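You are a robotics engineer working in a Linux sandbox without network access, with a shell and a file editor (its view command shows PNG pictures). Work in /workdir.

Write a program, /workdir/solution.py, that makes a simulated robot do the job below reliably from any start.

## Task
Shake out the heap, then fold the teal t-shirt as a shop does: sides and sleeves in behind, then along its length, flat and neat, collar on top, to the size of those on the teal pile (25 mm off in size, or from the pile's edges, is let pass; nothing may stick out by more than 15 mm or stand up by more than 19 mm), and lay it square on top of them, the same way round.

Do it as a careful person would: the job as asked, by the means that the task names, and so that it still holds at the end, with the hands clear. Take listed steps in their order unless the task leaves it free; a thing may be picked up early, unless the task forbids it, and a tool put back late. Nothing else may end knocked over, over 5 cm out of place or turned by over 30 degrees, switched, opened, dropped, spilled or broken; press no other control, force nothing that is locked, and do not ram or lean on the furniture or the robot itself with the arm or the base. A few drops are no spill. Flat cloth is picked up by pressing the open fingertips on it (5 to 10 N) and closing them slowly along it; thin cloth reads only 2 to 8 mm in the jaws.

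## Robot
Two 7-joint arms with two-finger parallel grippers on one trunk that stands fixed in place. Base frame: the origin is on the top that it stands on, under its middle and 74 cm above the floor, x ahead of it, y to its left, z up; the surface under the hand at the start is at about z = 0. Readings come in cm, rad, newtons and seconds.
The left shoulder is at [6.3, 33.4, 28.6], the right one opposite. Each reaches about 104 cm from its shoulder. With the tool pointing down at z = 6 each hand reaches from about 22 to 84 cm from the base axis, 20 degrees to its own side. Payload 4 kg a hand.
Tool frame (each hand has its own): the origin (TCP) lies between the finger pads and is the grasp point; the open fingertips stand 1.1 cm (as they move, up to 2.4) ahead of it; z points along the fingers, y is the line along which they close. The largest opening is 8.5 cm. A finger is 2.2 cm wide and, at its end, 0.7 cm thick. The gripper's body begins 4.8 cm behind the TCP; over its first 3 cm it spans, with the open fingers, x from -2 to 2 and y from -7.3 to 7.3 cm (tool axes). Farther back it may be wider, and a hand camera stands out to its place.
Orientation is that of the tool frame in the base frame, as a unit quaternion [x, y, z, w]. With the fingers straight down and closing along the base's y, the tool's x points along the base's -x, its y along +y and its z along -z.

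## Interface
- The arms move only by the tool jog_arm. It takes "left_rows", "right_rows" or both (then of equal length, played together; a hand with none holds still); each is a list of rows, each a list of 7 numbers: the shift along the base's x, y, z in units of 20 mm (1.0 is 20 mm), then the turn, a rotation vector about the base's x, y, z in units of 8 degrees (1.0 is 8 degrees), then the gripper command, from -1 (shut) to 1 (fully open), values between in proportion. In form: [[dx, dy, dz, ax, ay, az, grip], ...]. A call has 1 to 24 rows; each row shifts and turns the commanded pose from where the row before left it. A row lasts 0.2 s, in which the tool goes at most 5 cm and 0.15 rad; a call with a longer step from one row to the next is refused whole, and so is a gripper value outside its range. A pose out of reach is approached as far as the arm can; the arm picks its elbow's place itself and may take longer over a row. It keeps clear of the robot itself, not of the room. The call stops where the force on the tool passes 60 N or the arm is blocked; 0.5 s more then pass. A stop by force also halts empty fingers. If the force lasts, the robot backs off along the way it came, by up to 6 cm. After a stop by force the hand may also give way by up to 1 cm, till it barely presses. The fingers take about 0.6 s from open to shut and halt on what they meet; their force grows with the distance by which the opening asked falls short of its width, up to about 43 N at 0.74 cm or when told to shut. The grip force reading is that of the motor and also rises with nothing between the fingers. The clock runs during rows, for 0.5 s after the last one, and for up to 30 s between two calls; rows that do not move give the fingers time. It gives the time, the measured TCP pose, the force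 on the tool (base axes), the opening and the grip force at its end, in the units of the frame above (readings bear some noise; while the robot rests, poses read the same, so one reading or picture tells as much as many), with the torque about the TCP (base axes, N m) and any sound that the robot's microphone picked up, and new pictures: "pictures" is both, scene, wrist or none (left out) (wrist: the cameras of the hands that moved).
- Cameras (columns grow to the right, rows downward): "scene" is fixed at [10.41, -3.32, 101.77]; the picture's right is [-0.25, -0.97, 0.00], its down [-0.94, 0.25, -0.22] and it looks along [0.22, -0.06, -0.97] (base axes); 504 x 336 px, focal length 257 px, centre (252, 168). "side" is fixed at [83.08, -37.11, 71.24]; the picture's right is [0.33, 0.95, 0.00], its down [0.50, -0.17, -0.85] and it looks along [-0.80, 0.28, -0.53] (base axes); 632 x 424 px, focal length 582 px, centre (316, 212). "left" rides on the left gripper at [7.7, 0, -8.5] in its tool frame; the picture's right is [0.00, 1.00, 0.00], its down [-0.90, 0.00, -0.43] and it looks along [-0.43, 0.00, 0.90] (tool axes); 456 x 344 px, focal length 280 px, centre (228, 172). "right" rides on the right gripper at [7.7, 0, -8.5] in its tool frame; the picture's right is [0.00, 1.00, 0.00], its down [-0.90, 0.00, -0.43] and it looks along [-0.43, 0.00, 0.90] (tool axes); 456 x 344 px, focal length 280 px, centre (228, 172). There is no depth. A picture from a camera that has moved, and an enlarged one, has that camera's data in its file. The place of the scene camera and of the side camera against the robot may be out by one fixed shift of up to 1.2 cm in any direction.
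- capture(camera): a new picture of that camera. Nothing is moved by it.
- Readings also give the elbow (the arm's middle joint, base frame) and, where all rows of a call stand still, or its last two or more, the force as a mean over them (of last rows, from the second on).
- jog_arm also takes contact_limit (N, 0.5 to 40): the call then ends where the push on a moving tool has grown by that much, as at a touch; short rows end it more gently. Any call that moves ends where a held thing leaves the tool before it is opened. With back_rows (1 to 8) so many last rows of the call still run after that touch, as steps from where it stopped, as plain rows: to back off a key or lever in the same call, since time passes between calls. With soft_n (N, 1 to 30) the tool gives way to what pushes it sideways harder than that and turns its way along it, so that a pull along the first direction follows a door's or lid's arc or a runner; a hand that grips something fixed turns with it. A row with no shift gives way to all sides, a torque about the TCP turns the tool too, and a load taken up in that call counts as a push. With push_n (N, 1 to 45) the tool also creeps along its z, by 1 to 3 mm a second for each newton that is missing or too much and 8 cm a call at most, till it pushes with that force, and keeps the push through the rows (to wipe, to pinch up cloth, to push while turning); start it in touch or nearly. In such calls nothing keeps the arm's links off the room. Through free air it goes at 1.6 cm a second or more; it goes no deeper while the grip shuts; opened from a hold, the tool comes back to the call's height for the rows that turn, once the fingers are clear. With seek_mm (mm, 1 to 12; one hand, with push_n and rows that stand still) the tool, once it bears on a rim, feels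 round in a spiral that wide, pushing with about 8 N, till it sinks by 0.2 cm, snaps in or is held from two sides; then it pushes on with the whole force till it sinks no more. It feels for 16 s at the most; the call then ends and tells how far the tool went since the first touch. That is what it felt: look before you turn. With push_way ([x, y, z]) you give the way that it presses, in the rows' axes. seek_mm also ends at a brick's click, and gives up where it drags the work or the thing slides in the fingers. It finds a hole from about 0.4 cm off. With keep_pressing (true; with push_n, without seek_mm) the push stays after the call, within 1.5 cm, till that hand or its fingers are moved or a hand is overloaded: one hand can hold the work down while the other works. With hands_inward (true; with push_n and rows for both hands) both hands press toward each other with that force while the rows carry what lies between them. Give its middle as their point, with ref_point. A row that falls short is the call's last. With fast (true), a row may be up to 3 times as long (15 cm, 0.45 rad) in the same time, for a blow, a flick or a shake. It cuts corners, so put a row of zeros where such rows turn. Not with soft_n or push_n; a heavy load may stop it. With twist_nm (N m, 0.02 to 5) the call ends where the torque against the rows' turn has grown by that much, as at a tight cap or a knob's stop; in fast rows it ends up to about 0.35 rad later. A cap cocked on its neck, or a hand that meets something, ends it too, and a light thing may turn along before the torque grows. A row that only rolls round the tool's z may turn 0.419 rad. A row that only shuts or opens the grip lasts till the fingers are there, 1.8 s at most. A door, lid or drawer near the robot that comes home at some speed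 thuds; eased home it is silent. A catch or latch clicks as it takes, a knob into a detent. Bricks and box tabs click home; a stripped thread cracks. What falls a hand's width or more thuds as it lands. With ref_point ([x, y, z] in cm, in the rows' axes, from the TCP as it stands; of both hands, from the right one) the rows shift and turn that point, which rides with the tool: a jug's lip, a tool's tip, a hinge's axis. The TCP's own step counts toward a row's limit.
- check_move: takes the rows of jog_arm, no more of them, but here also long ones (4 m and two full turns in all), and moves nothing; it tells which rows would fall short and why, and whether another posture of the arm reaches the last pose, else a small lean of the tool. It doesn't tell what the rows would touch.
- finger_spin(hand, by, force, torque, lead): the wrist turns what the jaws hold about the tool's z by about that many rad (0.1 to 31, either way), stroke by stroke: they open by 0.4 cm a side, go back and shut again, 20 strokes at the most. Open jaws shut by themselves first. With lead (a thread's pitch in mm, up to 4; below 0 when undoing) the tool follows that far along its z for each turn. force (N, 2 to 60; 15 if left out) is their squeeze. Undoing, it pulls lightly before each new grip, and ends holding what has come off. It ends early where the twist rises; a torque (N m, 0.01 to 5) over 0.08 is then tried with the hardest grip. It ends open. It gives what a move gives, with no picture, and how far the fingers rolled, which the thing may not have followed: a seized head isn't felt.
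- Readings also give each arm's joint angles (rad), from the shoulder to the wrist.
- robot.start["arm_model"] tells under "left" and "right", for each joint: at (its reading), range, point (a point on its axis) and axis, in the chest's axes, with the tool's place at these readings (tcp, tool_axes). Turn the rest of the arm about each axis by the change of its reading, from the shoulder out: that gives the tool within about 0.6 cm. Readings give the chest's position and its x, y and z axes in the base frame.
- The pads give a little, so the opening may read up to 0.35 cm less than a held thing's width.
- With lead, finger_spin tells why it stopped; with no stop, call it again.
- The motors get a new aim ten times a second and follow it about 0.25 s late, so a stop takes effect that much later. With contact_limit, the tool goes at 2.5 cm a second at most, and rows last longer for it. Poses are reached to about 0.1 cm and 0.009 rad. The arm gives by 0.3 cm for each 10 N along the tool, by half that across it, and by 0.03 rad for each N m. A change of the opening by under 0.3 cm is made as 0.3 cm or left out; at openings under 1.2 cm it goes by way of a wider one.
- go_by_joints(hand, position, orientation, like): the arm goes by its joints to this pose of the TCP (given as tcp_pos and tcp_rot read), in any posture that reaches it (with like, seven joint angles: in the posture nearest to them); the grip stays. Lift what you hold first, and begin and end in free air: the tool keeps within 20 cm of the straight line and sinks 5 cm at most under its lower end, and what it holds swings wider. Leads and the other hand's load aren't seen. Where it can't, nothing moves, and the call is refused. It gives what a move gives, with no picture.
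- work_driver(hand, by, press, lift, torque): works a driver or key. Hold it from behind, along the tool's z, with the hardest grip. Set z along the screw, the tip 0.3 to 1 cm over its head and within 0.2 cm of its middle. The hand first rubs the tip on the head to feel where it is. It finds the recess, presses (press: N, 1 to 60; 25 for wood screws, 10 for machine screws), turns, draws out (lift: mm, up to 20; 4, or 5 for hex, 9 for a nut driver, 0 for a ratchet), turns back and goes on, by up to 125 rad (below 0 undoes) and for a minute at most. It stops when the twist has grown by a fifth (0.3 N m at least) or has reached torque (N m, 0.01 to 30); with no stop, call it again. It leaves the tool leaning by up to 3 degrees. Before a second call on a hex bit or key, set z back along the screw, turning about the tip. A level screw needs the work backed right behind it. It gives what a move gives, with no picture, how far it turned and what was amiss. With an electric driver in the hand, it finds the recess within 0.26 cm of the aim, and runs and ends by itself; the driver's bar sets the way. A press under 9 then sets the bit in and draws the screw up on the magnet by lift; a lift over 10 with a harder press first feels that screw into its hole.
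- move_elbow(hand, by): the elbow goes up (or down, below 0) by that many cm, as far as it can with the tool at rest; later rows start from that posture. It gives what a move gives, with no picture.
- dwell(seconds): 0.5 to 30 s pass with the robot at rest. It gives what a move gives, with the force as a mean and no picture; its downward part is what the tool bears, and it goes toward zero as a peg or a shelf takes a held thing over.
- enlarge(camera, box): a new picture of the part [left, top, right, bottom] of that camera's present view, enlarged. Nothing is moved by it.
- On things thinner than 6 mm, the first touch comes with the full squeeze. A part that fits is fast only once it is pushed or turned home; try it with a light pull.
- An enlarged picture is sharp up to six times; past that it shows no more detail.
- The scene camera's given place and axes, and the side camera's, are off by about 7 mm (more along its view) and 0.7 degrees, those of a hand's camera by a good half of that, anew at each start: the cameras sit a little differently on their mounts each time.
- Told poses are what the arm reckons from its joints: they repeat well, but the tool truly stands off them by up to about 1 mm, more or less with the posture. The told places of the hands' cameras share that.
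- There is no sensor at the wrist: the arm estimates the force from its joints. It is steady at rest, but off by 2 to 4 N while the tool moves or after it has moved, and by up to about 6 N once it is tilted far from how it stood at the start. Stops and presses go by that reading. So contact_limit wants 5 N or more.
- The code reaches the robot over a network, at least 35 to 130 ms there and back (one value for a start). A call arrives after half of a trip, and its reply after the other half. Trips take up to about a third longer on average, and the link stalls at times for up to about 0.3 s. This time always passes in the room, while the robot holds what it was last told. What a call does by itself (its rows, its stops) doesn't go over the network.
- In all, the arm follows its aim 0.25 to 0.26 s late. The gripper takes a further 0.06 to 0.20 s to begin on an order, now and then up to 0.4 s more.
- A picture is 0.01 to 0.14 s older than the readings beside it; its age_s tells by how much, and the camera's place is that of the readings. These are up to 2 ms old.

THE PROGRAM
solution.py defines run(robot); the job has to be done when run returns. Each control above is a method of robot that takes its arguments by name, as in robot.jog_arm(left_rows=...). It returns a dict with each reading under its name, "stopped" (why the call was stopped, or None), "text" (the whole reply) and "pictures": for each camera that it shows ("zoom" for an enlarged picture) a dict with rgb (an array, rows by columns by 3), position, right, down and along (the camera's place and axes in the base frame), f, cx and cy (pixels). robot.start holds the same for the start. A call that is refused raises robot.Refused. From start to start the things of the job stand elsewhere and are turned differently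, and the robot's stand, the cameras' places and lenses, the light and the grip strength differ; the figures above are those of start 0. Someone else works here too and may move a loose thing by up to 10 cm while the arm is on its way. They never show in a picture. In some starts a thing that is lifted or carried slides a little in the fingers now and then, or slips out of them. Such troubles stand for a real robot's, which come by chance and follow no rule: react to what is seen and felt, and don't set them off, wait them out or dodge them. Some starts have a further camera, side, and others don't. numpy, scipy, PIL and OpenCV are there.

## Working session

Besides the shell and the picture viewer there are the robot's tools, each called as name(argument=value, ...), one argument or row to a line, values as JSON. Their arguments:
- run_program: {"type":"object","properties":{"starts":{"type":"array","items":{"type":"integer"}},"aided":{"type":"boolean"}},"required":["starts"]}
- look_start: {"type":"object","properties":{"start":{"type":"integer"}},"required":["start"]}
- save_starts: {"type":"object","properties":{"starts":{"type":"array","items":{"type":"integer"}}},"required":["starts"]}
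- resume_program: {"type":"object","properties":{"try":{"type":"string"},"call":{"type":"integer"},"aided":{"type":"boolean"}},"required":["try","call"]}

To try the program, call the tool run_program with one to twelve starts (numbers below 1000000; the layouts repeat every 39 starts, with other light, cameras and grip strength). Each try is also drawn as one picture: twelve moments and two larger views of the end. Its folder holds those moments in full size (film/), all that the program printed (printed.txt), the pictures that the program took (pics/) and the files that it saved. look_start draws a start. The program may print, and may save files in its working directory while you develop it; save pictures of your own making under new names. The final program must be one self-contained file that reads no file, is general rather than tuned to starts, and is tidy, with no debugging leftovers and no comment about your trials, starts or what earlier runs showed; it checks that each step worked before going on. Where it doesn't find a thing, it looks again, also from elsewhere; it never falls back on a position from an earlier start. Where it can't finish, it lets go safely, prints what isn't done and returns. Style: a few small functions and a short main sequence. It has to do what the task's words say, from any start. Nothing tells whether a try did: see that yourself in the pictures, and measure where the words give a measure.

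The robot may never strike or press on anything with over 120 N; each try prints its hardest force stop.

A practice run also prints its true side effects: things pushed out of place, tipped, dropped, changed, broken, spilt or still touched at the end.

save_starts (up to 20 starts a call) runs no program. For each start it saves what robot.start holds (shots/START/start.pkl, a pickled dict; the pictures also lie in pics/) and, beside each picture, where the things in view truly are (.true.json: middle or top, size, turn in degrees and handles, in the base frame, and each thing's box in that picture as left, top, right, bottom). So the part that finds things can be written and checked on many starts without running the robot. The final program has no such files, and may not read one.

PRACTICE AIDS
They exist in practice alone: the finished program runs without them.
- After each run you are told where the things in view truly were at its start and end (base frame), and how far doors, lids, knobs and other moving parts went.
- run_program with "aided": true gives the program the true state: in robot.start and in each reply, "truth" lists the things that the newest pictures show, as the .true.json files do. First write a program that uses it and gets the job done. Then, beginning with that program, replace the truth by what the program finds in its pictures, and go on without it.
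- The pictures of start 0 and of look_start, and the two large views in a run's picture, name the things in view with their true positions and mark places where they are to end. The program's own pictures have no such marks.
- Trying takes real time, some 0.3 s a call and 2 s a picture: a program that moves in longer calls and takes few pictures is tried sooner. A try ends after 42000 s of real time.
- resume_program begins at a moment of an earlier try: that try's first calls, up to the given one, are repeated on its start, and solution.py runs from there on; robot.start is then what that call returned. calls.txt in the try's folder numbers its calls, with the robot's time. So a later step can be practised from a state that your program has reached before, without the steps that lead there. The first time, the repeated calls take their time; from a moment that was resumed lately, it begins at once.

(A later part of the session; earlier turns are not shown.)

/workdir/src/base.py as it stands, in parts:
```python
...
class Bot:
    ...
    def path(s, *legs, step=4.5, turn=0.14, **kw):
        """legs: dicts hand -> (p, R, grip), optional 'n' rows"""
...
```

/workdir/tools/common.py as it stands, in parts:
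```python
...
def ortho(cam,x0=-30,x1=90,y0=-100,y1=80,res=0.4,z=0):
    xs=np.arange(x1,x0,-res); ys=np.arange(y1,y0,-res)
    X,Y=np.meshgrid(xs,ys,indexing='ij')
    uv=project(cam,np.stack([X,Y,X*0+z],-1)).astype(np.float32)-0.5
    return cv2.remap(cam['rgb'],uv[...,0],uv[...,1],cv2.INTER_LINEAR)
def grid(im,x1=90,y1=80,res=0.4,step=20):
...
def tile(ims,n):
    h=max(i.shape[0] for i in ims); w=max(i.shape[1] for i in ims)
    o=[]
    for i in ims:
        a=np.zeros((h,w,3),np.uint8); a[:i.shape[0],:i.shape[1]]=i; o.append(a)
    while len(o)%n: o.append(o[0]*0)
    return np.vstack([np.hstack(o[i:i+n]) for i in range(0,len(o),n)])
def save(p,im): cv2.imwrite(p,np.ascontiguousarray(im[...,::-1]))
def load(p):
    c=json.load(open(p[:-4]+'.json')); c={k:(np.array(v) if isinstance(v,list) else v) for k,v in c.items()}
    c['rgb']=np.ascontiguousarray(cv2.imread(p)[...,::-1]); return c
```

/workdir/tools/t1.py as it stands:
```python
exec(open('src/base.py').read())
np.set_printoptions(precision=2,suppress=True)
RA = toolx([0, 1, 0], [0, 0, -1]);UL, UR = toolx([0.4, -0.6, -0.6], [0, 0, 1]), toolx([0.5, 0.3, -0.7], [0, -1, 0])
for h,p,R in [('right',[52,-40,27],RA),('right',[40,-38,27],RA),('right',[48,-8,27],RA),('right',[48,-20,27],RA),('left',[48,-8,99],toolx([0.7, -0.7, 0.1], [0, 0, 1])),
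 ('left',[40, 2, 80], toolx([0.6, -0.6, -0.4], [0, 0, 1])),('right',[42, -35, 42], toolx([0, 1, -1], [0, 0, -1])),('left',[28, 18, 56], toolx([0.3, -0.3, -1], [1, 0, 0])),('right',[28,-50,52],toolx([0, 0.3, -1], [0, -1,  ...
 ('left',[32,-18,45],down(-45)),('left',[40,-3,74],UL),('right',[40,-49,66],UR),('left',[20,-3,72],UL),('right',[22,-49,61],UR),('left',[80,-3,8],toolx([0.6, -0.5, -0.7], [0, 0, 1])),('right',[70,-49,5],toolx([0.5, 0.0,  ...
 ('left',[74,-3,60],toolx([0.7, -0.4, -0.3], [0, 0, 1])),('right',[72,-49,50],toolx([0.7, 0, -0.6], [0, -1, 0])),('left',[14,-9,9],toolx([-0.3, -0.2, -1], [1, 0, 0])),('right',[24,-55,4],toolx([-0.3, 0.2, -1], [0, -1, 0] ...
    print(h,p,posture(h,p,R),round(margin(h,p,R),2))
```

```bash
cd /workdir; cat tools/pk.py tools/common.py tools/lg.py; cat tools/fake.py; cat src/ident.py | head -30; ls runs/007_start6
```

```text
import sys,glob,os; sys.path.insert(0,'tools')
from common import *
# usage: pk.py out ncol scale mode pattern...   mode: raw | ortho
out,n,sc,mode=sys.argv[1],int(sys.argv[2]),float(sys.argv[3]),sys.argv[4]
ims=[]
key=lambda f:(f.split('/')[1].split('_')[0],int(f.split('/')[1].split('start')[-1].split('_')[0]) if 'start' in f.split('/')[1] else 0,f)
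for pat in sys.argv[5:]:
    for f in sorted(glob.glob(pat),key=key):
        d=pickle.load(open(f,'rb')); c=d['pic']; t=d['truth']
        pts=(t['own_corners']+[t['neck']]) if t else []
        if mode=='ortho':
            res=0.25/sc; im=ortho(c,0,85,-75,35,res); uv=[((35-p[1])/res,(85-p[0])/res) for p in pts]
            im=grid(im,85,35,res)
        else:
            k=sc*456/c['rgb'].shape[1]
            im=np.ascontiguousarray(cv2.resize(c['rgb'],None,fx=k,fy=k,interpolation=cv2.INTER_AREA)); uv=[project(c,p)*k for p in pts]
        for i,p in enumerate(uv):
            if np.abs(p).max()<3000: cv2.circle(im,(int(p[0]),int(p[1])),2,[(255,0,0),(255,128,0),(255,0,255),(80,80,255),(255,255,255)][i],-1)
        cv2.putText(im,f.split('/')[1].split('start')[-1]+' '+os.path.basename(f)[1:-4],(3,24),0,0.45,(255,255,0),1)
        ims.append(im)
save(out,tile(ims,n))
import pickle, numpy as np, cv2, json
def project(cam,P):
    P=np.asarray(P,float)-np.asarray(cam['position'])
    z=P@np.asarray(cam['along'])
    z=np.where(z>1e-3,z,1e-3)
    return np.stack([cam['cx']+cam['f']*(P@np.asarray(cam['right']))/z, cam['cy']+cam['f']*(P@np.asarray(cam['down']))/z],-1)
def ortho(cam,x0=-30,x1=90,y0=-100,y1=80,res=0.4,z=0):
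    xs=np.arange(x1,x0,-res); ys=np.arange(y1,y0,-res)
    X,Y=np.meshgrid(xs,ys,indexing='ij')
    uv=project(cam,np.stack([X,Y,X*0+z],-1)).astype(np.float32)-0.5
    return cv2.remap(cam['rgb'],uv[...,0],uv[...,1],cv2.INTER_LINEAR)
def grid(im,x1=90,y1=80,res=0.4,step=20):
    im=im.copy()
    for x in range(-200,200,step):
        r=int((x1-x)/res)
        if 0<=r<im.shape[0]:
            im[r,::4]=(255,0,0); cv2.putText(im,str(x),(0,r),0,0.35,(255,255,0),1)
    for y in range(-200,200,step):
        c=int((y1-y)/res)
        if 0<=c<im.shape[1]:
            im[::4,c]=(255,0,0); cv2.putText(im,str(y),(c,10),0,0.35,(255,255,0),1)
    return im
def tile(ims,n):
    h=max(i.shape[0] for i in ims); w=max(i.shape[1] for i in ims)
    o=[]
    for i in ims:
        a=np.zeros((h,w,3),np.uint8); a[:i.shape[0],:i.shape[1]]=i; o.append(a)
    while len(o)%n: o.append(o[0]*0)
    return np.vstack([np.hstack(o[i:i+n]) for i in range(0,len(o),n)])
def save(p,im): cv2.imwrite(p,np.ascontiguousarray(im[...,::-1]))
def load(p):
    c=json.load(open(p[:-4]+'.json')); c={k:(np.array(v) if isinstance(v,list) else v) for k,v in c.items()}
    c['rgb']=np.ascontiguousarray(cv2.imread(p)[...,::-1]); return c
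import sys,re,glob
# lg.py run tag hand
run,tags=sys.argv[1],sys.argv[2].split(',')
for f in sorted(glob.glob(f'runs/{run}*/log.txt'),key=lambda f:int(re.findall(r'\d+',f)[1])):
    L=open(f).read().split('\n'); prev=0; o=[]
    for i,l in enumerate(L):
        m=re.match(r'\[(\S+).*\] call=(\d+) t=([\d.]+)',l)
        if m:
            t=float(m[3])
            if m[1] in tags:
                w=[re.search(r'w ([\d.-]+) ([\d.-]+)',L[i+k]).groups() for k in (1,2)]
                o.append(f"{m[1]} dt={t-prev:.1f} L{w[0][0]}/{w[0][1]} R{w[1][0]}/{w[1][1]}")
            prev=t
    print(f.split('/')[1][4:],' | '.join(o))
"""kinematic dry run: checks that code runs, poses have margin and arms keep apart"""
import sys,pickle,numpy as np,os,json
os.makedirs('/tmp/dry',exist_ok=True)
src=open('solution.py').read(); sid=int(sys.argv[1])
d=pickle.load(open(f'shots/{sid}/start.pkl','rb'))
tr=json.load(open(f'shots/{sid}/pics/000_scene.true.json'))['things']
os.chdir('/tmp/dry'); open('log.txt','w')
G={}; exec(src,G); Rot=G['Rot']
def balls(h,p,R):
    q=G['posture'](h,p,R); s=G['SIDE'][h]; M=R.as_matrix(); p=np.array(p); S=np.array([6,33*s,28.57]); az=-s*q[0]
    E=S+42.08*np.array([np.sin(q[1])*np.cos(az),np.sin(q[1])*np.sin(az),np.cos(q[1])]); W=p-30.95*M[:,2]
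    o=[(a+(b-a)*t,r) for a,b,r in ((S*[1,1,0],S,4.6),(S,E,5.5),(E,W,4.8),(W,p-8*M[:,2],4.6)) for t in np.linspace(0,1,10)]
    o+=[(p+M@[7.7,0,-9.5],3),(p,1.5),(p+M@[0,4.5,-6],2.5),(p+M@[0,-4.5,-6],2.5)]
    return np.array([x[0] for x in o]),np.array([x[1] for x in o])
class R:
    class Refused(Exception): pass
    def __init__(s): s.start=dict(d,truth=tr); s.s=dict(s.start); s.t=0; s.bad={}; s.tag='start'
    def out(s): s.s=dict(s.s,t=round(s.t,1)); return s.s
    def flag(s,k,v,info):
        k=(s.tag,k)
        if k not in s.bad or v<s.bad[k][0]: s.bad[k]=(round(float(v),2),info)
    def chk(s):
        B={}
        for h in ('left','right'):
            p,R=s.s[h+'_tcp_pos'],Rot.from_quat(s.s[h+'_tcp_rot']); q=G['posture'](h,p,R); m=G['margin'](h,p,R); s.s[h+'_joint angles']=q.tolist()
            if s.t>12 and not m>0.03: s.flag('lim '+h,m if m==m else -9,(np.round(p).tolist(),np.round(q,1).tolist()))
            B[h]=balls(h,p,R); c,r=B[h]; g=(np.hypot(c[:,0],c[:,1])-r-np.where(c[:,2]<8,7,3)).min()
            if s.t>12 and g<3: s.flag('pole '+h,g,np.round(p).tolist())
        g=(np.linalg.norm(B['left'][0][:,None]-B['right'][0],axis=2)-B['left'][1][:,None]-B['right'][1]).min()
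        if g<4: s.flag('arms',g,[np.round(s.s[h+'_tcp_pos']).tolist() for h in B])
    def go_by_joints(s,hand,position,orientation,like=None):
        s.s=dict(s.s); s.s[hand+'_tcp_pos']=position; s.s[hand+'_tcp_rot']=orientation; s.t+=4; s.chk(); return s.out()
    def jog_arm(s,**k):
        s.s=dict(s.s); n=max(len(k.get(h+'_rows') or []) for h in ('left','right')); assert 0<n<=24
        for i in range(n):
            for h in ('left','right'):
                rows=k.get(h+'_rows')
                if not rows: continue
                r=np.array(rows[i]); f=3 if k.get('fast') else 1
                assert np.linalg.norm(r[:3])*2<=5*f and np.radians(np.linalg.norm(r[3:6])*8)<=0.15*f and -1<=r[6]<=1,r
                s.s[h+'_tcp_pos']=(np.array(s.s[h+'_tcp_pos'])+2*r[:3]).round(3).tolist()
                s.s[h+'_tcp_rot']=(Rot.from_rotvec(np.radians(8*r[3:6]))*Rot.from_quat(s.s[h+'_tcp_rot'])).as_quat().tolist()
                s.s[h+'_width']=max(0.4,(r[6]+1)*4.25)
            s.chk()
        s.t+=0.5+0.2*n; return s.out()
    def capture(s,camera): return s.out()
    def dwell(s,seconds): s.t+=seconds; return s.out()
r=R()
if 'shots' in G:
    old=G['shots']; here={}
    def shots(b,tag,*a):
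        fr=sys._getframe(1); g=None
        while fr and g is None: g=fr.f_locals.get('g'); fr=fr.f_back
        f=exec(open('/workdir/tools/faketruth.py').read(),dict(np=np,g=g,b=b,tag=tag,tr=tr,G=G,sid=sid,r=r))
        r.tag=tag; old(b,tag,*a)
    G['shots']=shots
G['run'](r); print('start',sid,'time',round(r.t))
for k,v in r.bad.items(): print('   after',k,v)
TAB = {0: [45.85, 3.22, 42.8, -45.82], 1: [43.41, 15.15, 43.07, -16.12], 2: [36.86, 39.98, 37.59, 1.73], 3: [43.07, 33.29, 36.89, -7.21], 4: [43.82, 13.88, 49.22, -23.18], 5: [49.42, 37.08, 45.38, -7.46], 6: [42.96, 43.7, 45.31, -8.19], 7: [41.95, 18.85, 43.34, -15.34], 8: [45.74, 4.85, 39.75, -23.18], 9: [54.08, 5.15, 47.2, -26.95], 10: [54.32, 1.07, 42.46, -49.26], 11: [45.81, -3.98, 42.53, -46.04], 12: [43.65, 14.51, 43.44, -15.19], 13: [54.33, -2.36, 51.03, -52.29], 14: [45.88, -2.32, 44.43, -46.37], 15: [39.38, 23.8, 37.31, -4.86], 16: [40.93, 20.89, 48.79, -24.1], 17: [42.51, 17.5, 48.9, -23.66], 18: [53.99, 5.89, 41.99, -40.49], 19: [44.72, 43.97, 37.62, -0.09], 20: [36.62, 8.64, 39.6, -23.52], 21: [45.56, -6.23, 48.21, -48.0], 22: [45.79, -4.6, 42.93, -54.49], 23: [54.35, 0.28, 45.16, -43.51], 24: [44.61, 11.06, 36.22, -28.39], 25: [45.74, 4.62, 47.58, -39.05], 26: [40.21, 36.51, 37.62, -1.16], 27: [45.91, -2.25, 38.53, -49.43], 28: [53.94, 6.87, 36.43, -28.15], 29: [45.34, 7.81, 45.01, -30.49], 30: [44.05, 13.21, 41.05, -20.75], 31: [54.22, 4.1, 36.91, -27.52], 32: [42.21, 18.1, 41.51, -19.69], 33: [42.32, 17.95, 48.9, -23.71], 34: [45.65, 5.14, 48.44, -45.26], 35: [44.32, 12.06, 52.16, -40.94], 36: [45.34, 7.88, 33.53, -31.49], 37: [43.29, 15.58, 43.01, -16.27], 38: [45.95, 0.2, 40.59, -43.33]}
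def ident(robot):
    s = robot.start; v = np.array(s["left_tcp_pos"][:2] + s["right_tcp_pos"][:2])
    return min(TAB, key=lambda i: np.linalg.norm(v - TAB[i]))
calls.txt
film
film.png
log.txt
p004_heap_left.pkl
p005_heap_scene.pkl
p012_hang_right.pkl
p014_hang2_right.pkl
p016_pre_right.pkl
p018_got_right.pkl
p021_diag_scene.pkl
p022_diag_side.pkl
p025_see_left.pkl
p026_see_scene.pkl
p027_see_side.pkl
p034_s1_scene.pkl
p035_s1_side.pkl
p038_lay1_scene.pkl
p039_lay1_side.pkl
p043_flat1_right.pkl
p044_flat1_scene.pkl
p045_flat1_side.pkl
p051_s2_scene.pkl
p052_s2_side.pkl
p055_lay2_scene.pkl
p056_lay2_side.pkl
p058_fold2_scene.pkl
p059_fold2_side.pkl
p063_strip_right.pkl
p064_strip_scene.pkl
p065_strip_side.pkl
p070_up_scene.pkl
p071_up_side.pkl
p073_over_scene.pkl
p074_over_side.pkl
p076_put_scene.pkl
p077_put_side.pkl
p081_end_left.pkl
p082_end_scene.pkl
p083_end_side.pkl
p085_endside_right.pkl
pics
printed.txt
solution.py
```

```bash
cd /workdir; python tools/pk.py view/a.png 4 0.9 raw 'runs/007*/*flat1_right.pkl'; python tools/pk.py view/b.png 4 0.9 raw 'runs/007*/*strip_right.pkl'; cat shots/0/pics/*scene.true.json 2>/dev/null | head -60 || ls shots/0
```

```text
{"time_s": 0.0, "things": [{"name": "teal t-shirt", "centre": [18.2, -11.7, 4.4], "corners": [[26.0, -20.1, 0.3], [26.8, 2.0, 0.7], [11.3, -0.4, 0.2], [10.8, -18.2, 6.2]], "top_z": 14.5, "own_corners": [[27.6, -12.3, 0.4], [16.8, -13.4, 0.2], [28.1, -0.2, 1.2], [24.0, -18.6, 0.1]], "lies_open": 0.12, "neck": [7.7, -6.9, 0.4], "box": [231, 176, 297, 234]}, {"name": "folded teal t-shirt", "centre": [36.9, 24.4, 2.9], "size": [28.6, 37.2, 2.0], "yaw": 90.0, "tilt": 0, "foot_top_z": [2.0, 3.9], "box": [127, 130, 210, 230]}, {"name": "folded teal t-shirt", "centre": [35.1, 25.3, 0.9], "size": [28.6, 37.2, 2.0],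 "yaw": 87.0, "tilt": 0, "foot_top_z": [-0.4, 2.2], "box": [135, 136, 208, 231]}]}
```

View /workdir/view/a.png

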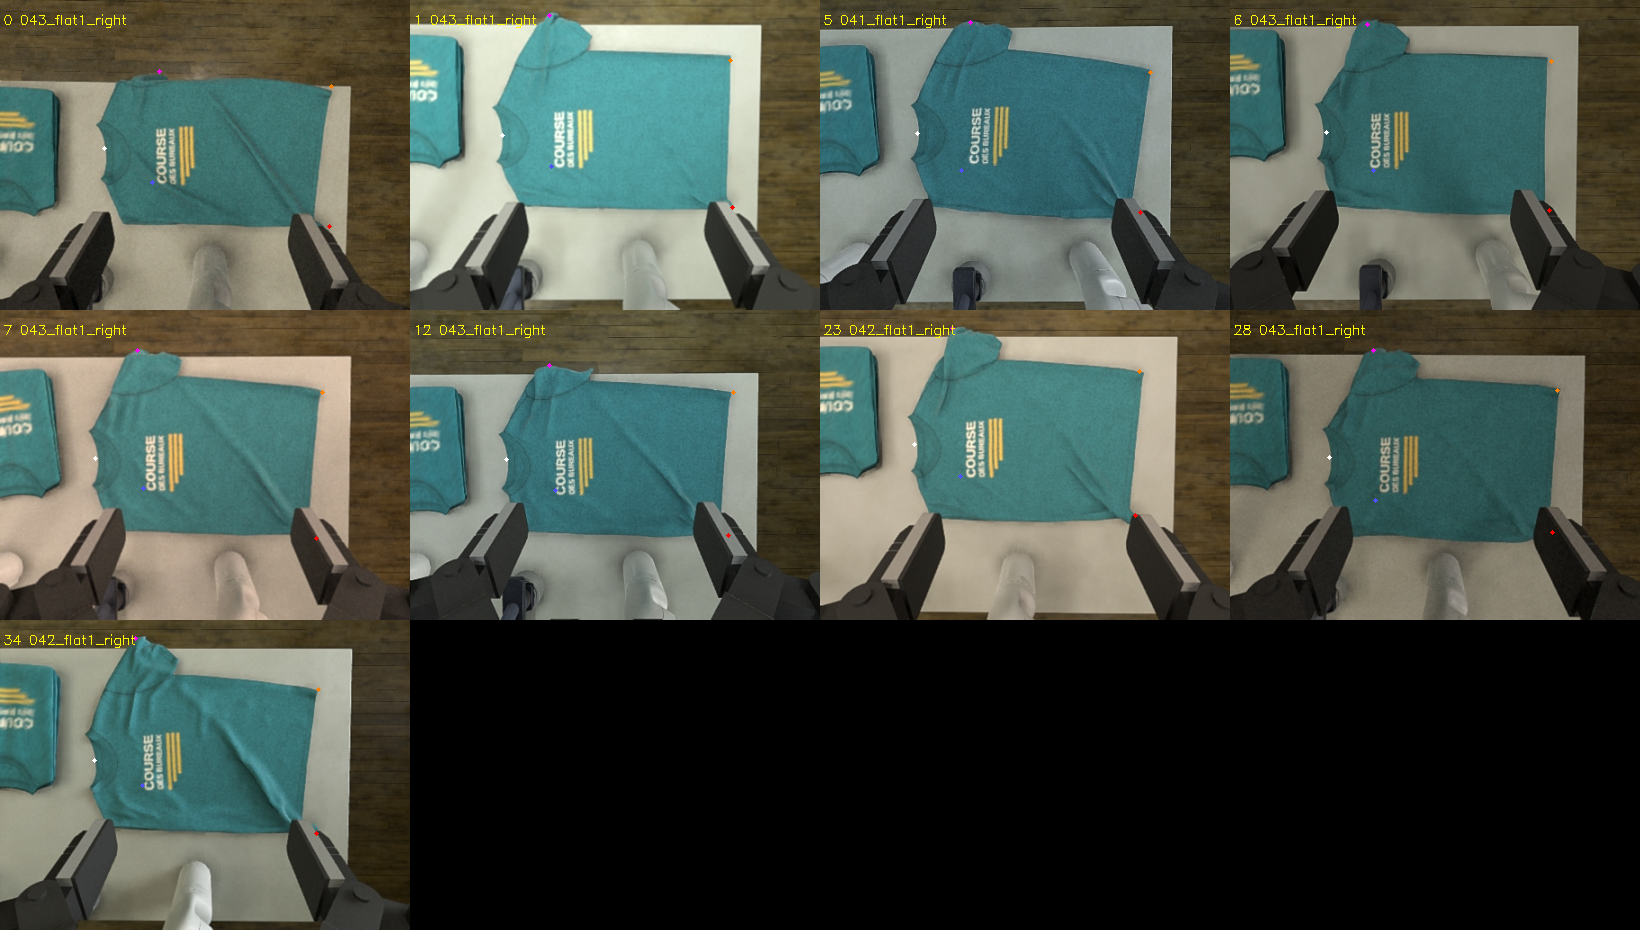

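View /workdir/view/b.png

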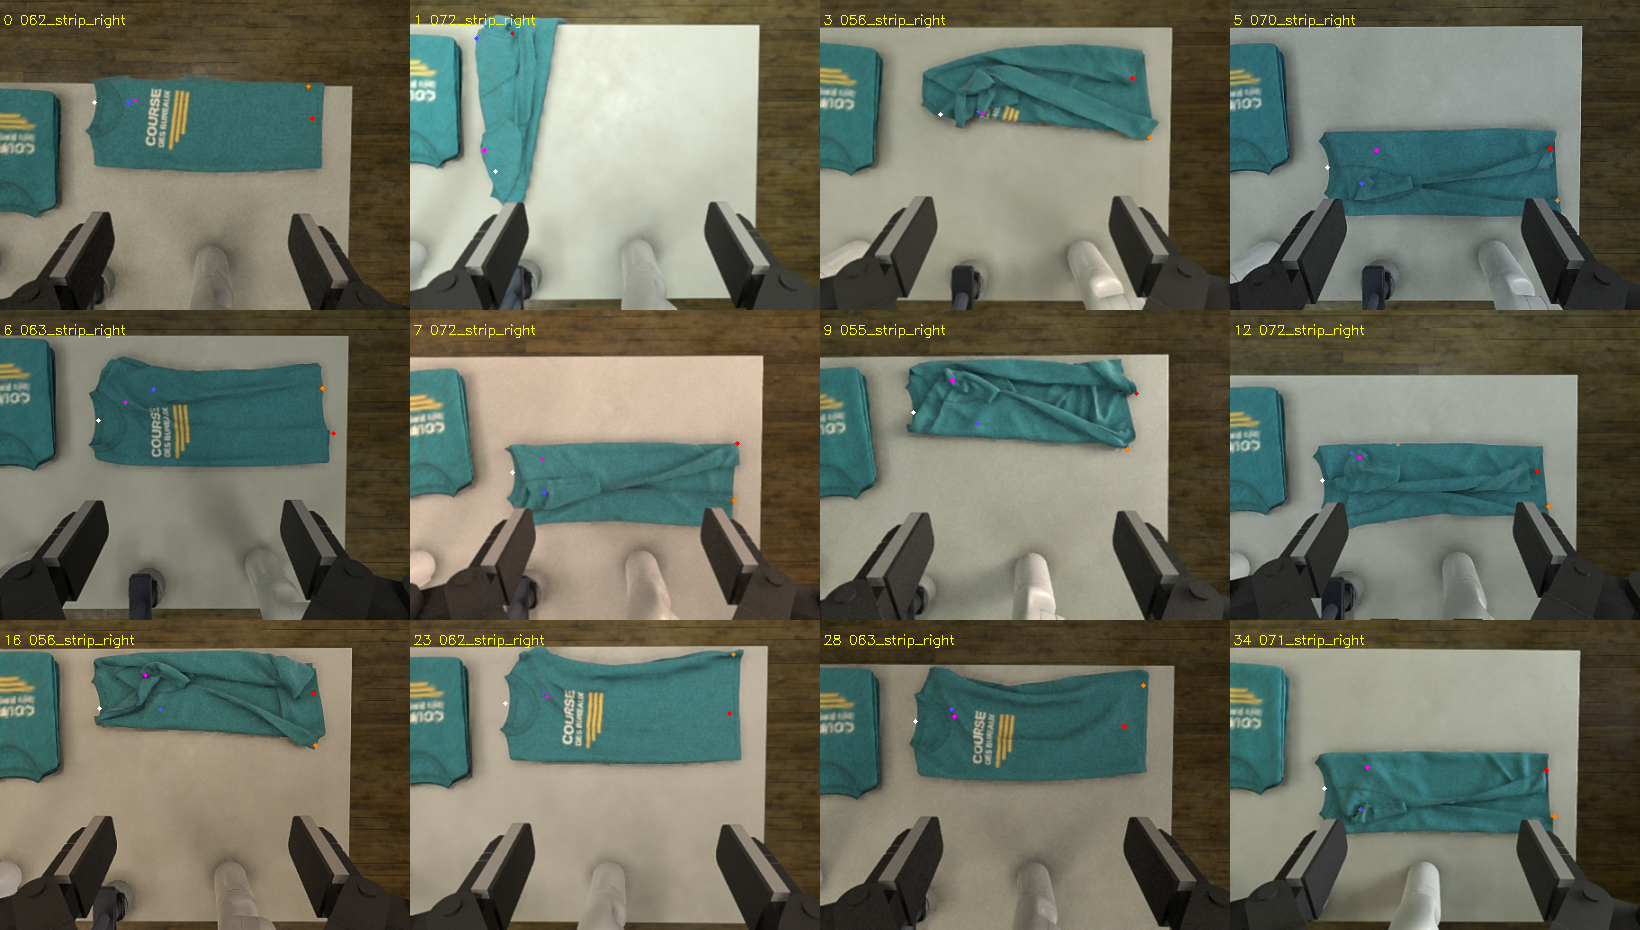

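```bash
cd /workdir; python tools/pk.py view/a.png 4 1.0 raw 'runs/007_start6/*up_side.pkl' 'runs/007_start6/*over_side.pkl' 'runs/007_start6/*put_side.pkl' 'runs/007_start6/*end_side.pkl' 'runs/007_start6/*up_scene.pkl' 'runs/007_start6/*end_left.pkl' 'runs/007_start6/*endside_right.pkl' 'runs/007_start6/*strip_side.pkl' 'runs/007_start12/*up_s*.pkl' 'runs/007_start12/*end_left.pkl' 'runs/007_start12/*endside_right.pkl'; grep -A3 -E "^\[(strip|shut|up|over|put|end)\]" runs/007_start6/log.txt | tail -32 | cut -c1-220
```

```text
    r [61.97, -48.0, 13.03] F [0.5, 1.6, 0.1] w 0.24 29.7 [-0.4, 0.8, -0.2, 1.2, 0.1, 1.1, -1.4]
[slack] call=30 t=79.9 real=1513
--
[shut] call=48 t=113.9 real=1925
    l [57.06, 11.82, 2.57] F [-2.6, -0.9, 6.5] w 0.24 34.5 [0.4, 0.9, 0.0, 1.4, -0.0, 0.8, 1.2]
    r [53.84, -45.56, 2.67] F [1.0, -0.1, 6.6] w 0.28 33.5 [-0.3, 0.8, -0.1, 1.7, 0.1, 0.7, -1.5]
[s2] call=52 t=119.2 real=2010
--
[strip] call=65 t=146.1 real=2319
    l [38.12, 45.46, 42.06] F [0.8, -1.6, -1.6] w 8.5 0.0 [0.1, 0.1, 0.5, 1.4, -0.0, 1.6, 0.4]
    r [34.41, -16.05, 62.24] F [1.3, -1.4, 1.3] w 8.5 0.1 [0.0, -0.0, -0.8, 0.9, 0.3, 1.9, -0.6]
    T [[45.2, -52.3, 1.2], [58.0, -49.2, 0.2], [53.8, 7.0, 0.7], [57.6, -0.9, 0.9]] neck [48.7, 15.1, 0.2] open 0.54 top 3.5 {}
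--
[shut] call=68 t=159.2 real=2421
    l [61.67, -19.11, 2.75] F [2.9, 1.5, 7.0] w 0.21 30.0 [0.8, 1.2, 0.2, 0.7, -0.2, 1.1, -0.7]
    r [39.0, -20.08, 2.86] F [1.7, 0.6, 7.5] w 0.35 34.6 [0.2, 0.6, -0.3, 2.2, 0.5, 0.4, -0.8]
[up] call=71 t=162.5 real=2503
    l [49.6, 5.23, 43.29] F [-0.5, -0.4, 0.7] w 0.21 29.3 [0.7, 0.5, 0.4, 0.8, -0.2, 1.8, -1.3]
    r [34.09, -11.15, 43.89] F [0.3, 0.1, -0.1] w 0.35 34.5 [0.1, 0.2, -0.7, 1.3, 0.1, 1.7, 0.0]
    T [[33.1, -15.2, 9.0], [55.0, -0.1, 11.0], [53.5, 3.9, 13.9], [36.8, -9.8, 11.0]] neck [38.3, -6.4, 5.6] open 0.11 top 42.8 {}
[over] call=74 t=166.3 real=2643
    l [32.89, 50.5, 44.99] F [-0.9, -2.9, 0.1] w 0.21 30.1 [0.2, 0.0, 0.8, 1.4, -0.0, 1.7, -1.0]
    r [33.32, 27.91, 44.94] F [1.8, 0.2, 0.5] w 0.35 34.9 [0.9, 0.7, -0.8, 0.6, 0.6, 1.6, 0.2]
    T [[38.3, 24.5, 9.7], [40.4, 48.1, 12.7], [36.0, 52.7, 15.5], [35.4, 29.8, 11.3]] neck [33.8, 33.7, 7.4] open 0.11 top 44.6 {}
[put] call=77 t=171.1 real=2756
    l [68.97, 50.98, 7.98] F [0.2, -1.1, 0.6] w 0.21 29.3 [-0.0, 1.1, 0.7, 0.9, -0.6, 1.3, -1.0]
    r [69.35, 28.53, 8.03] F [0.7, -1.3, 2.0] w 0.35 34.4 [0.6, 1.3, -0.7, 0.6, 0.8, 0.8, 0.5]
    T [[43.4, 25.0, 3.5], [47.0, 48.8, 4.1], [45.6, 54.1, 3.4], [41.7, 30.1, 4.0]] neck [35.7, 33.4, 4.1] open 0.35 top 8.9 {}
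[end] call=83 t=180.9 real=2823
    l [50.26, 39.45, 47.69] F [0.5, 0.5, 1.1] w 8.5 0.1 [0.2, 0.1, 0.4, 1.2, -0.1, 1.5, 0.2]
    r [42.02, -24.94, 35.07] F [0.3, 0.3, 1.5] w 8.5 0.1 [-0.1, 0.2, -0.4, 1.6, 0.1, 1.4, -0.1]
    T [[43.4, 25.0, 3.5], [47.0, 48.8, 4.1], [45.6, 54.1, 3.4], [41.7, 30.1, 4.0]] neck [35.7, 33.4, 4.1] open 0.35 top 8.8 {}
```

View /workdir/view/a.png

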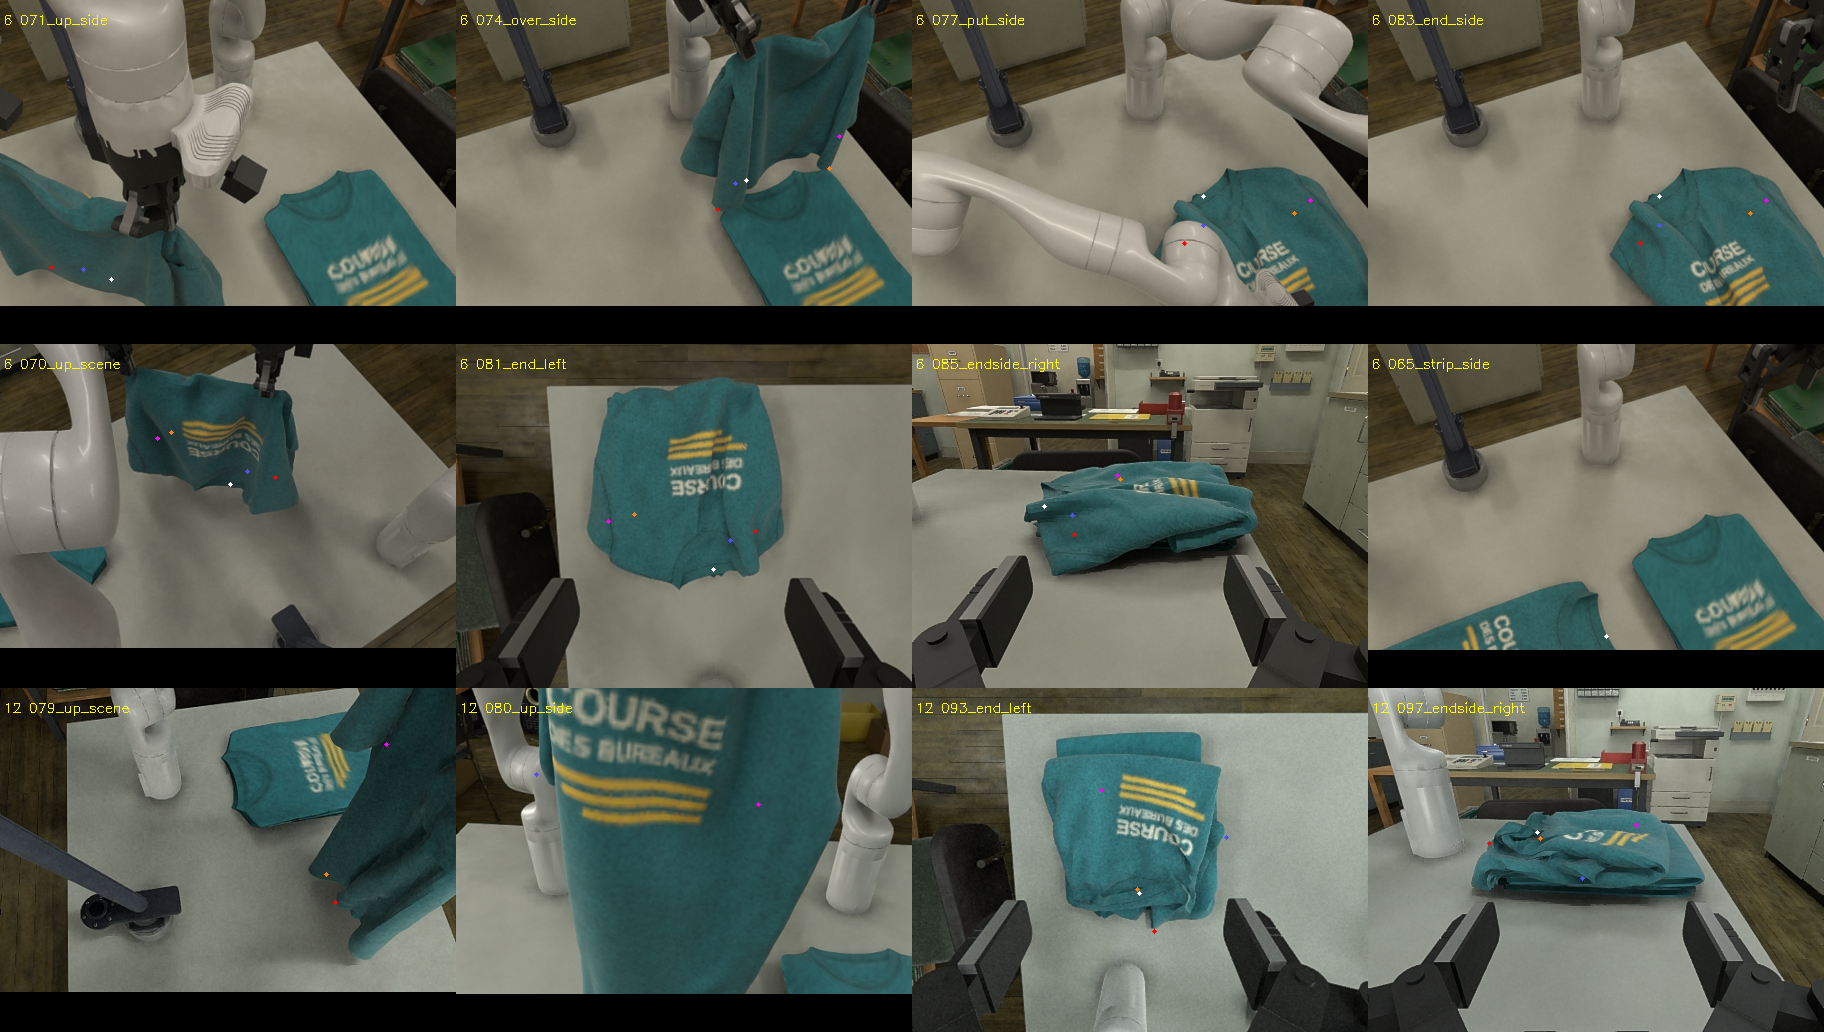

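```bash
cd /workdir; for r in 002_start1 004_start0 005_start1 005_start30 006_start0 007_start0 007_start34; do echo $r; (cat runs/$r/log.txt runs/$r/printed.txt 2>/dev/null) | grep -oE "t=[0-9.]+ real=[0-9]+" | awk 'NR%5==1' | tr '\n' ';' | cut -c1-400; echo; done; python tools/pk.py view/a.png 4 1.0 raw 'runs/007*/*flat2_right.pkl' 
```

```text
002_start1

004_start0
t=0.0 real=0;t=16.8 real=102;

005_start1
t=0.0 real=0;t=22.1 real=254;

005_start30
t=0.0 real=0;t=26.4 real=302;

006_start0
t=0.0 real=0;t=47.9 real=715;t=67.6 real=1262;t=93.1 real=2162;

007_start0
t=0.0 real=0;t=41.0 real=550;t=82.6 real=1403;t=101.2 real=1749;t=135.6 real=2168;t=164.2 real=2448;t=189.8 real=2767;

007_start34
t=0.0 real=0;t=45.4 real=766;t=92.8 real=1605;t=115.1 real=2020;t=157.5 real=2513;t=193.0 real=2780;t=234.7 real=3169;t=258.0 real=3332;
```

View /workdir/view/a.png

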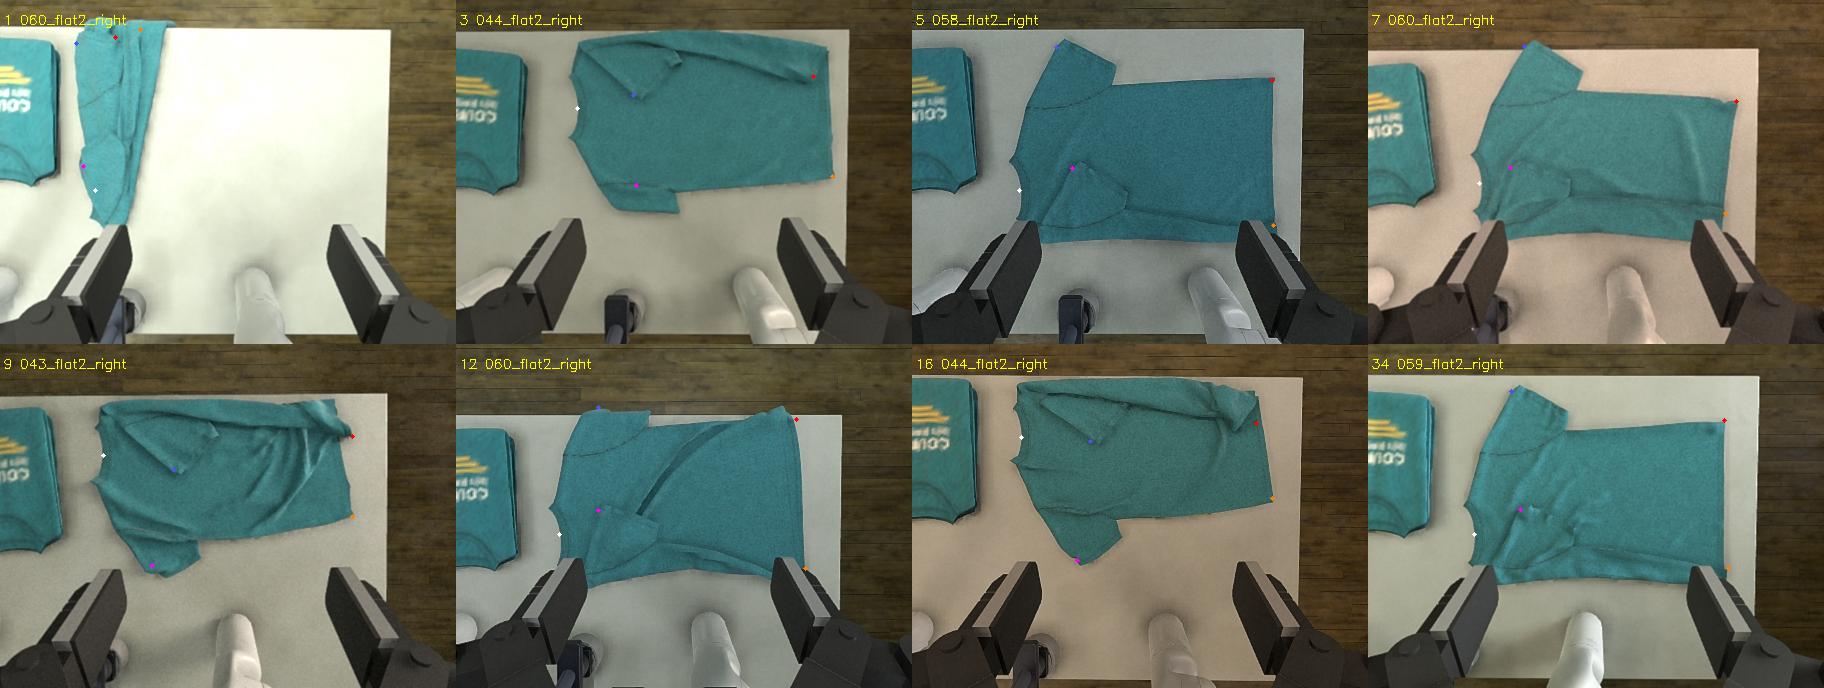

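```bash
cd /workdir; cat > /tmp/l.py <<'E'
import json,glob,numpy as np
for s in range(39):
    T={}
    for f in glob.glob(f'shots/{s}/pics/*.true.json'):
        for t in json.load(open(f))['things']:
            if t['name']=='teal t-shirt': T['s']=t
            elif t['name'].startswith('folded') and t['centre'][2]>2: T['p']=t
            elif not t['name'].startswith('folded'): T.setdefault('o',set()).add(t['name'])
    sh=T.get('s'); p=T.get('p')
    tip=np.array(sh['own_corners'][2][:2]) if sh else np.zeros(2)
    print(s, p and (p['centre'][:2],p['yaw']), sh and sh['centre'][:2], 'tip',tip, 'dL',round(np.linalg.norm(tip-[6,33])),'dR',round(np.linalg.norm(tip-[6,-33])), T.get('o',''), len(glob.glob(f'shots/{s}/pics/*.png')))
E
python /tmp/l.py; cat /tmp/t1.py | head -80; for s in 5 7 12 34 0 23; do grep -A3 -E "^\[(flat1|flat2|strip|packet|end)\]" runs/007_start$s/log.txt | grep -oE "^\[[a-z0-9]+\]|top [0-9.]+" | tr '\n' ' '; echo; done
```

```text
0 ([36.9, 24.4], 90.0) [18.2, -11.7] tip [28.1 -0.2] dL 40 dR 40  4
1 ([50.3, 30.3], 89.0) [26.4, -3.8] tip [34.   9.3] dL 37 dR 51  4
2 ([46.4, 39.9], 94.0) [21.3, 5.7] tip [29.5 18.5] dL 28 dR 57  4
3 ([48.7, 39.5], 86.0) [27.3, 5.2] tip [35.  18.3] dL 33 dR 59  4
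4 ([46.4, 29.7], 90.0) [29.0, -6.5] tip [40.3  3.5] dL 45 dR 50  4
5 ([48.3, 39.8], 94.0) [35.9, 4.1] tip [42.2 17.8] dL 39 dR 62  4
6 ([52.2, 39.5], 91.0) [25.0, 5.4] tip [34.3 17.3] dL 32 dR 58  4
7 ([44.4, 30.3], 96.0) [21.0, -4.1] tip [28.8  8.9] dL 33 dR 48  4
8 None [57.8, -12.2] tip [45.2 -4.1] dL 54 dR 49  4
9 ([44.9, 25.1], 96.0) [24.8, -9.6] tip [34.4  2.2] dL 42 dR 45  4
10 ([41.9, 19.5], 92.0) [23.7, -15.8] tip [30.2 -2.1] dL 43 dR 39  4
11 ([50.7, 22.2], 96.0) [57.7, -27.2] tip [ 45.2 -19.2] dL 65 dR 42  4
12 ([40.0, 30.3], 93.0) [25.8, -6.4] tip [33.5  6.6] dL 38 dR 48  4
13 ([49.8, 22.4], 97.0) [53.2, -28.8] tip [ 65.8 -36.9] dL 92 dR 60  4
14 ([48.7, 23.4], 91.0) [53.2, -28.9] tip [ 65.7 -36.9] dL 92 dR 60  4
15 ([47.2, 34.5], 91.0) [26.1, 0.1] tip [32.9 13.7] dL 33 dR 54  4
16 ([52.2, 29.5], 91.0) [31.6, -6.3] tip [40.5  5.9] dL 44 dR 52  4
17 ([49.2, 29.3], 84.0) [30.1, -5.1] tip [38.9  7.3] dL 42 dR 52  4
18 ([48.9, 20.0], 90.0) [27.8, -16.2] tip [38.9 -5.8] dL 51 dR 43  4
19 ([41.4, 40.4], 93.0) [17.0, 4.4] tip [28.5 14.4] dL 29 dR 52  4
20 ([46.5, 25.2], 91.0) [21.6, -11.3] tip [33.2 -1.5] dL 44 dR 42  4
21 ([39.0, 20.0], 86.0) [22.0, -16.5] tip [33.1 -6.2] dL 48 dR 38  4
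22 ([40.2, 19.7], 90.0) [23.0, -16.1] tip [28.  -1.8] dL 41 dR 38  4
23 ([50.3, 20.2], 92.0) [34.7, -15.7] tip [46.5 -6.2] dL 56 dR 49  4
24 ([44.6, 23.8], 87.0) [26.8, -11.7] tip [35.   1.1] dL 43 dR 45  4
25 None [48.2, -13.9] tip [ 60.7 -21.9] dL 77 dR 56  4
26 ([50.7, 39.2], 89.0) [26.1, 4.7] tip [36.1 16.1] dL 35 dR 58  4
27 ([40.9, 19.7], 93.0) [19.4, -16.4] tip [28.6 -4.3] dL 44 dR 37  4
28 ([47.2, 24.5], 91.0) [24.2, -10.3] tip [35.1  0.2] dL 44 dR 44  4
29 ([45.2, 25.0], 95.0) [28.7, -11.4] tip [40.5 -1.9] dL 49 dR 46  4
30 ([48.3, 29.9], 81.0) [28.5, -6.2] tip [34.3  7.8] dL 38 dR 50  4
31 ([41.3, 25.3], 92.0) [17.0, -10.0] tip [26.8  1.6] dL 38 dR 40  4
32 ([47.2, 29.5], 91.0) [21.8, -6.3] tip [30.7  5.9] dL 37 dR 46  4
33 ([40.5, 29.3], 89.0) [19.6, -5.0] tip [30.  6.] dL 36 dR 46  4
34 ([48.9, 19.9], 88.0) [29.7, -15.2] tip [39.9 -4. ] dL 50 dR 45  4
35 ([47.2, 24.5], 91.0) [27.8, -11.1] tip [31.9  3.5] dL 39 dR 45  4
36 ([52.2, 19.8], 92.0) [29.3, -16.4] tip [39.5 -5.2] dL 51 dR 44  4
37 ([42.2, 29.5], 91.0) [22.5, -5.5] tip [25.9  9.3] dL 31 dR 47  4
38 ([49.1, 19.2], 84.0) [32.4, -15.5] tip [39.3 -1.9] dL 48 dR 46  4
import sys,glob,pickle,time; sys.path.insert(0,'tools'); sys.path.insert(0,'src')
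from common import *
from core import *
ld=lambda p:pickle.load(open(glob.glob(p)[0],'rb'))
ims=[]
def show(pl,pts,lines=()):
    im=np.dstack([pl.light*0.8]*3).astype(np.uint8); im[pl.cloth]=(0,110,110); im[pl.yellow]=(255,255,0)
    c=lambda p:(int((p[1]-CORNER[1])/CELL),int((p[0]-CORNER[0])/CELL))
    for l in lines: cv2.polylines(im,[np.array([c(p) for p in l])],False,(255,0,0),1)
    for p in pts: cv2.circle(im,c(p),2,(255,255,255),-1)
    ims.append(im[30:270,60:450][::-1,::-1])
for s in (0,1,3,5,6,7,9,12,16,23,28,34):
    R=f'runs/007_start{s}/'; tr=json.load(open(f'shots/{s}/pics/000_scene.true.json'))['things'][1]
    pile=SimpleNamespace(middle=at_height(tr['centre']),heading=tr['yaw']-90,length=37.2,width=28.6)
    d=ld(R+'*heap_left.pkl'); pl=Plan(d['pic'],1); pl.keep(~pl.inside(pile,3)); c=pl.xyz[pl.cloth].mean(0); rim=pl.rim(); r=np.linalg.norm(rim-c,axis=1); tip=rim[r>r.max()-0.8].mean(0)
    o=f"{s} heap {np.round(tip-d['truth']['own_corners'][2],1)[:2]} r={r.max():.1f} 2nd={r[np.linalg.norm(rim-tip,axis=1)>9].max():.1f}"
    ds=[ld(R+f'*{t}_right.pkl') for t in ('hang','hang2','pre')]; ls=[lowest_ray(x['pic'],np.array(x['state']['left_tcp_pos'])) for x in ds]
    T=np.array(min(ds[2]['truth']['own_corners'],key=lambda p:p[2])); o+=f" tip {np.round(meeting_point(ls[:2])-T,1)} {np.round(meeting_point(ls)-T,1)} {np.round(meeting_point(ls[1:])-T,1)}"
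    d=ld(R+'*see_left.pkl'); t0=time.time(); pl=Plan(d['pic']); pl.keep(~pl.inside(pile,3)); 
    M=[(u,-v) for u,v in SHOULDER[::-1]]
    O,h,sc=pl.fit(M,range(-90,10,4)); dt=time.time()-t0; sc2=pl.fit(SHOULDER,range(-180,180,6))[2]
    o+=f" D {np.round(O+2.2*way(h)-d['truth']['neck'],1)[:2]} h={h:.0f} sc={sc:.2f}/{sc2:.2f} y={pl.yellow.sum()*CELL**2:.0f} {dt:.2f}s"
    show(pl,[d['truth']['neck']],[[O+u*way(h)+v*way(h+90) for u,v in M]])
    d=ld(R+'*strip_right.pkl'); pl=Plan(d['pic'],0); o+=f" far={table_end(pl,0,(-50,0)):.1f} right={table_end(pl,1,(25,55)):.1f}"
    print(o)
save('view/a.png',tile(ims,4))
[flat1] top 2.5 [flat2] top 2.4 [strip] top 3.8 [end] top 12.9 
[flat1] top 2.8 [flat2] top 3.3 [strip] top 3.7 [packet] top 6.1 [end] top 9.8 
[flat1] top 3.0 [flat2] top 3.0 [strip] top 4.0 [end] top 10.5 
[flat1] top 3.1 [flat2] top 2.6 [strip] top 3.9 [packet] top 6.0 [end] top 13.4 
[flat1] top 3.3 [strip] top 2.6 [end] top 9.8 
[flat1] top 2.6 [strip] top 3.5 [end] top 11.9 
```

```bash
cd /workdir; cat > /tmp/v.py <<'E'
import sys; sys.path.insert(0,'tools')
from common import *
ims=[]
for s in (8,25,11,13,14):
    for c in ('scene','side'):
        p=load(f'shots/{s}/pics/000_{c}.png')
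        im=grid(ortho(p,-20,90,-90,80,0.45),90,80,0.45); cv2.putText(im,f'{s} {c}',(30,30),0,0.6,(255,255,0),2); ims.append(im)
save('view/a.png',tile(ims,4))
E
python /tmp/v.py
```

```text
(no output)
```

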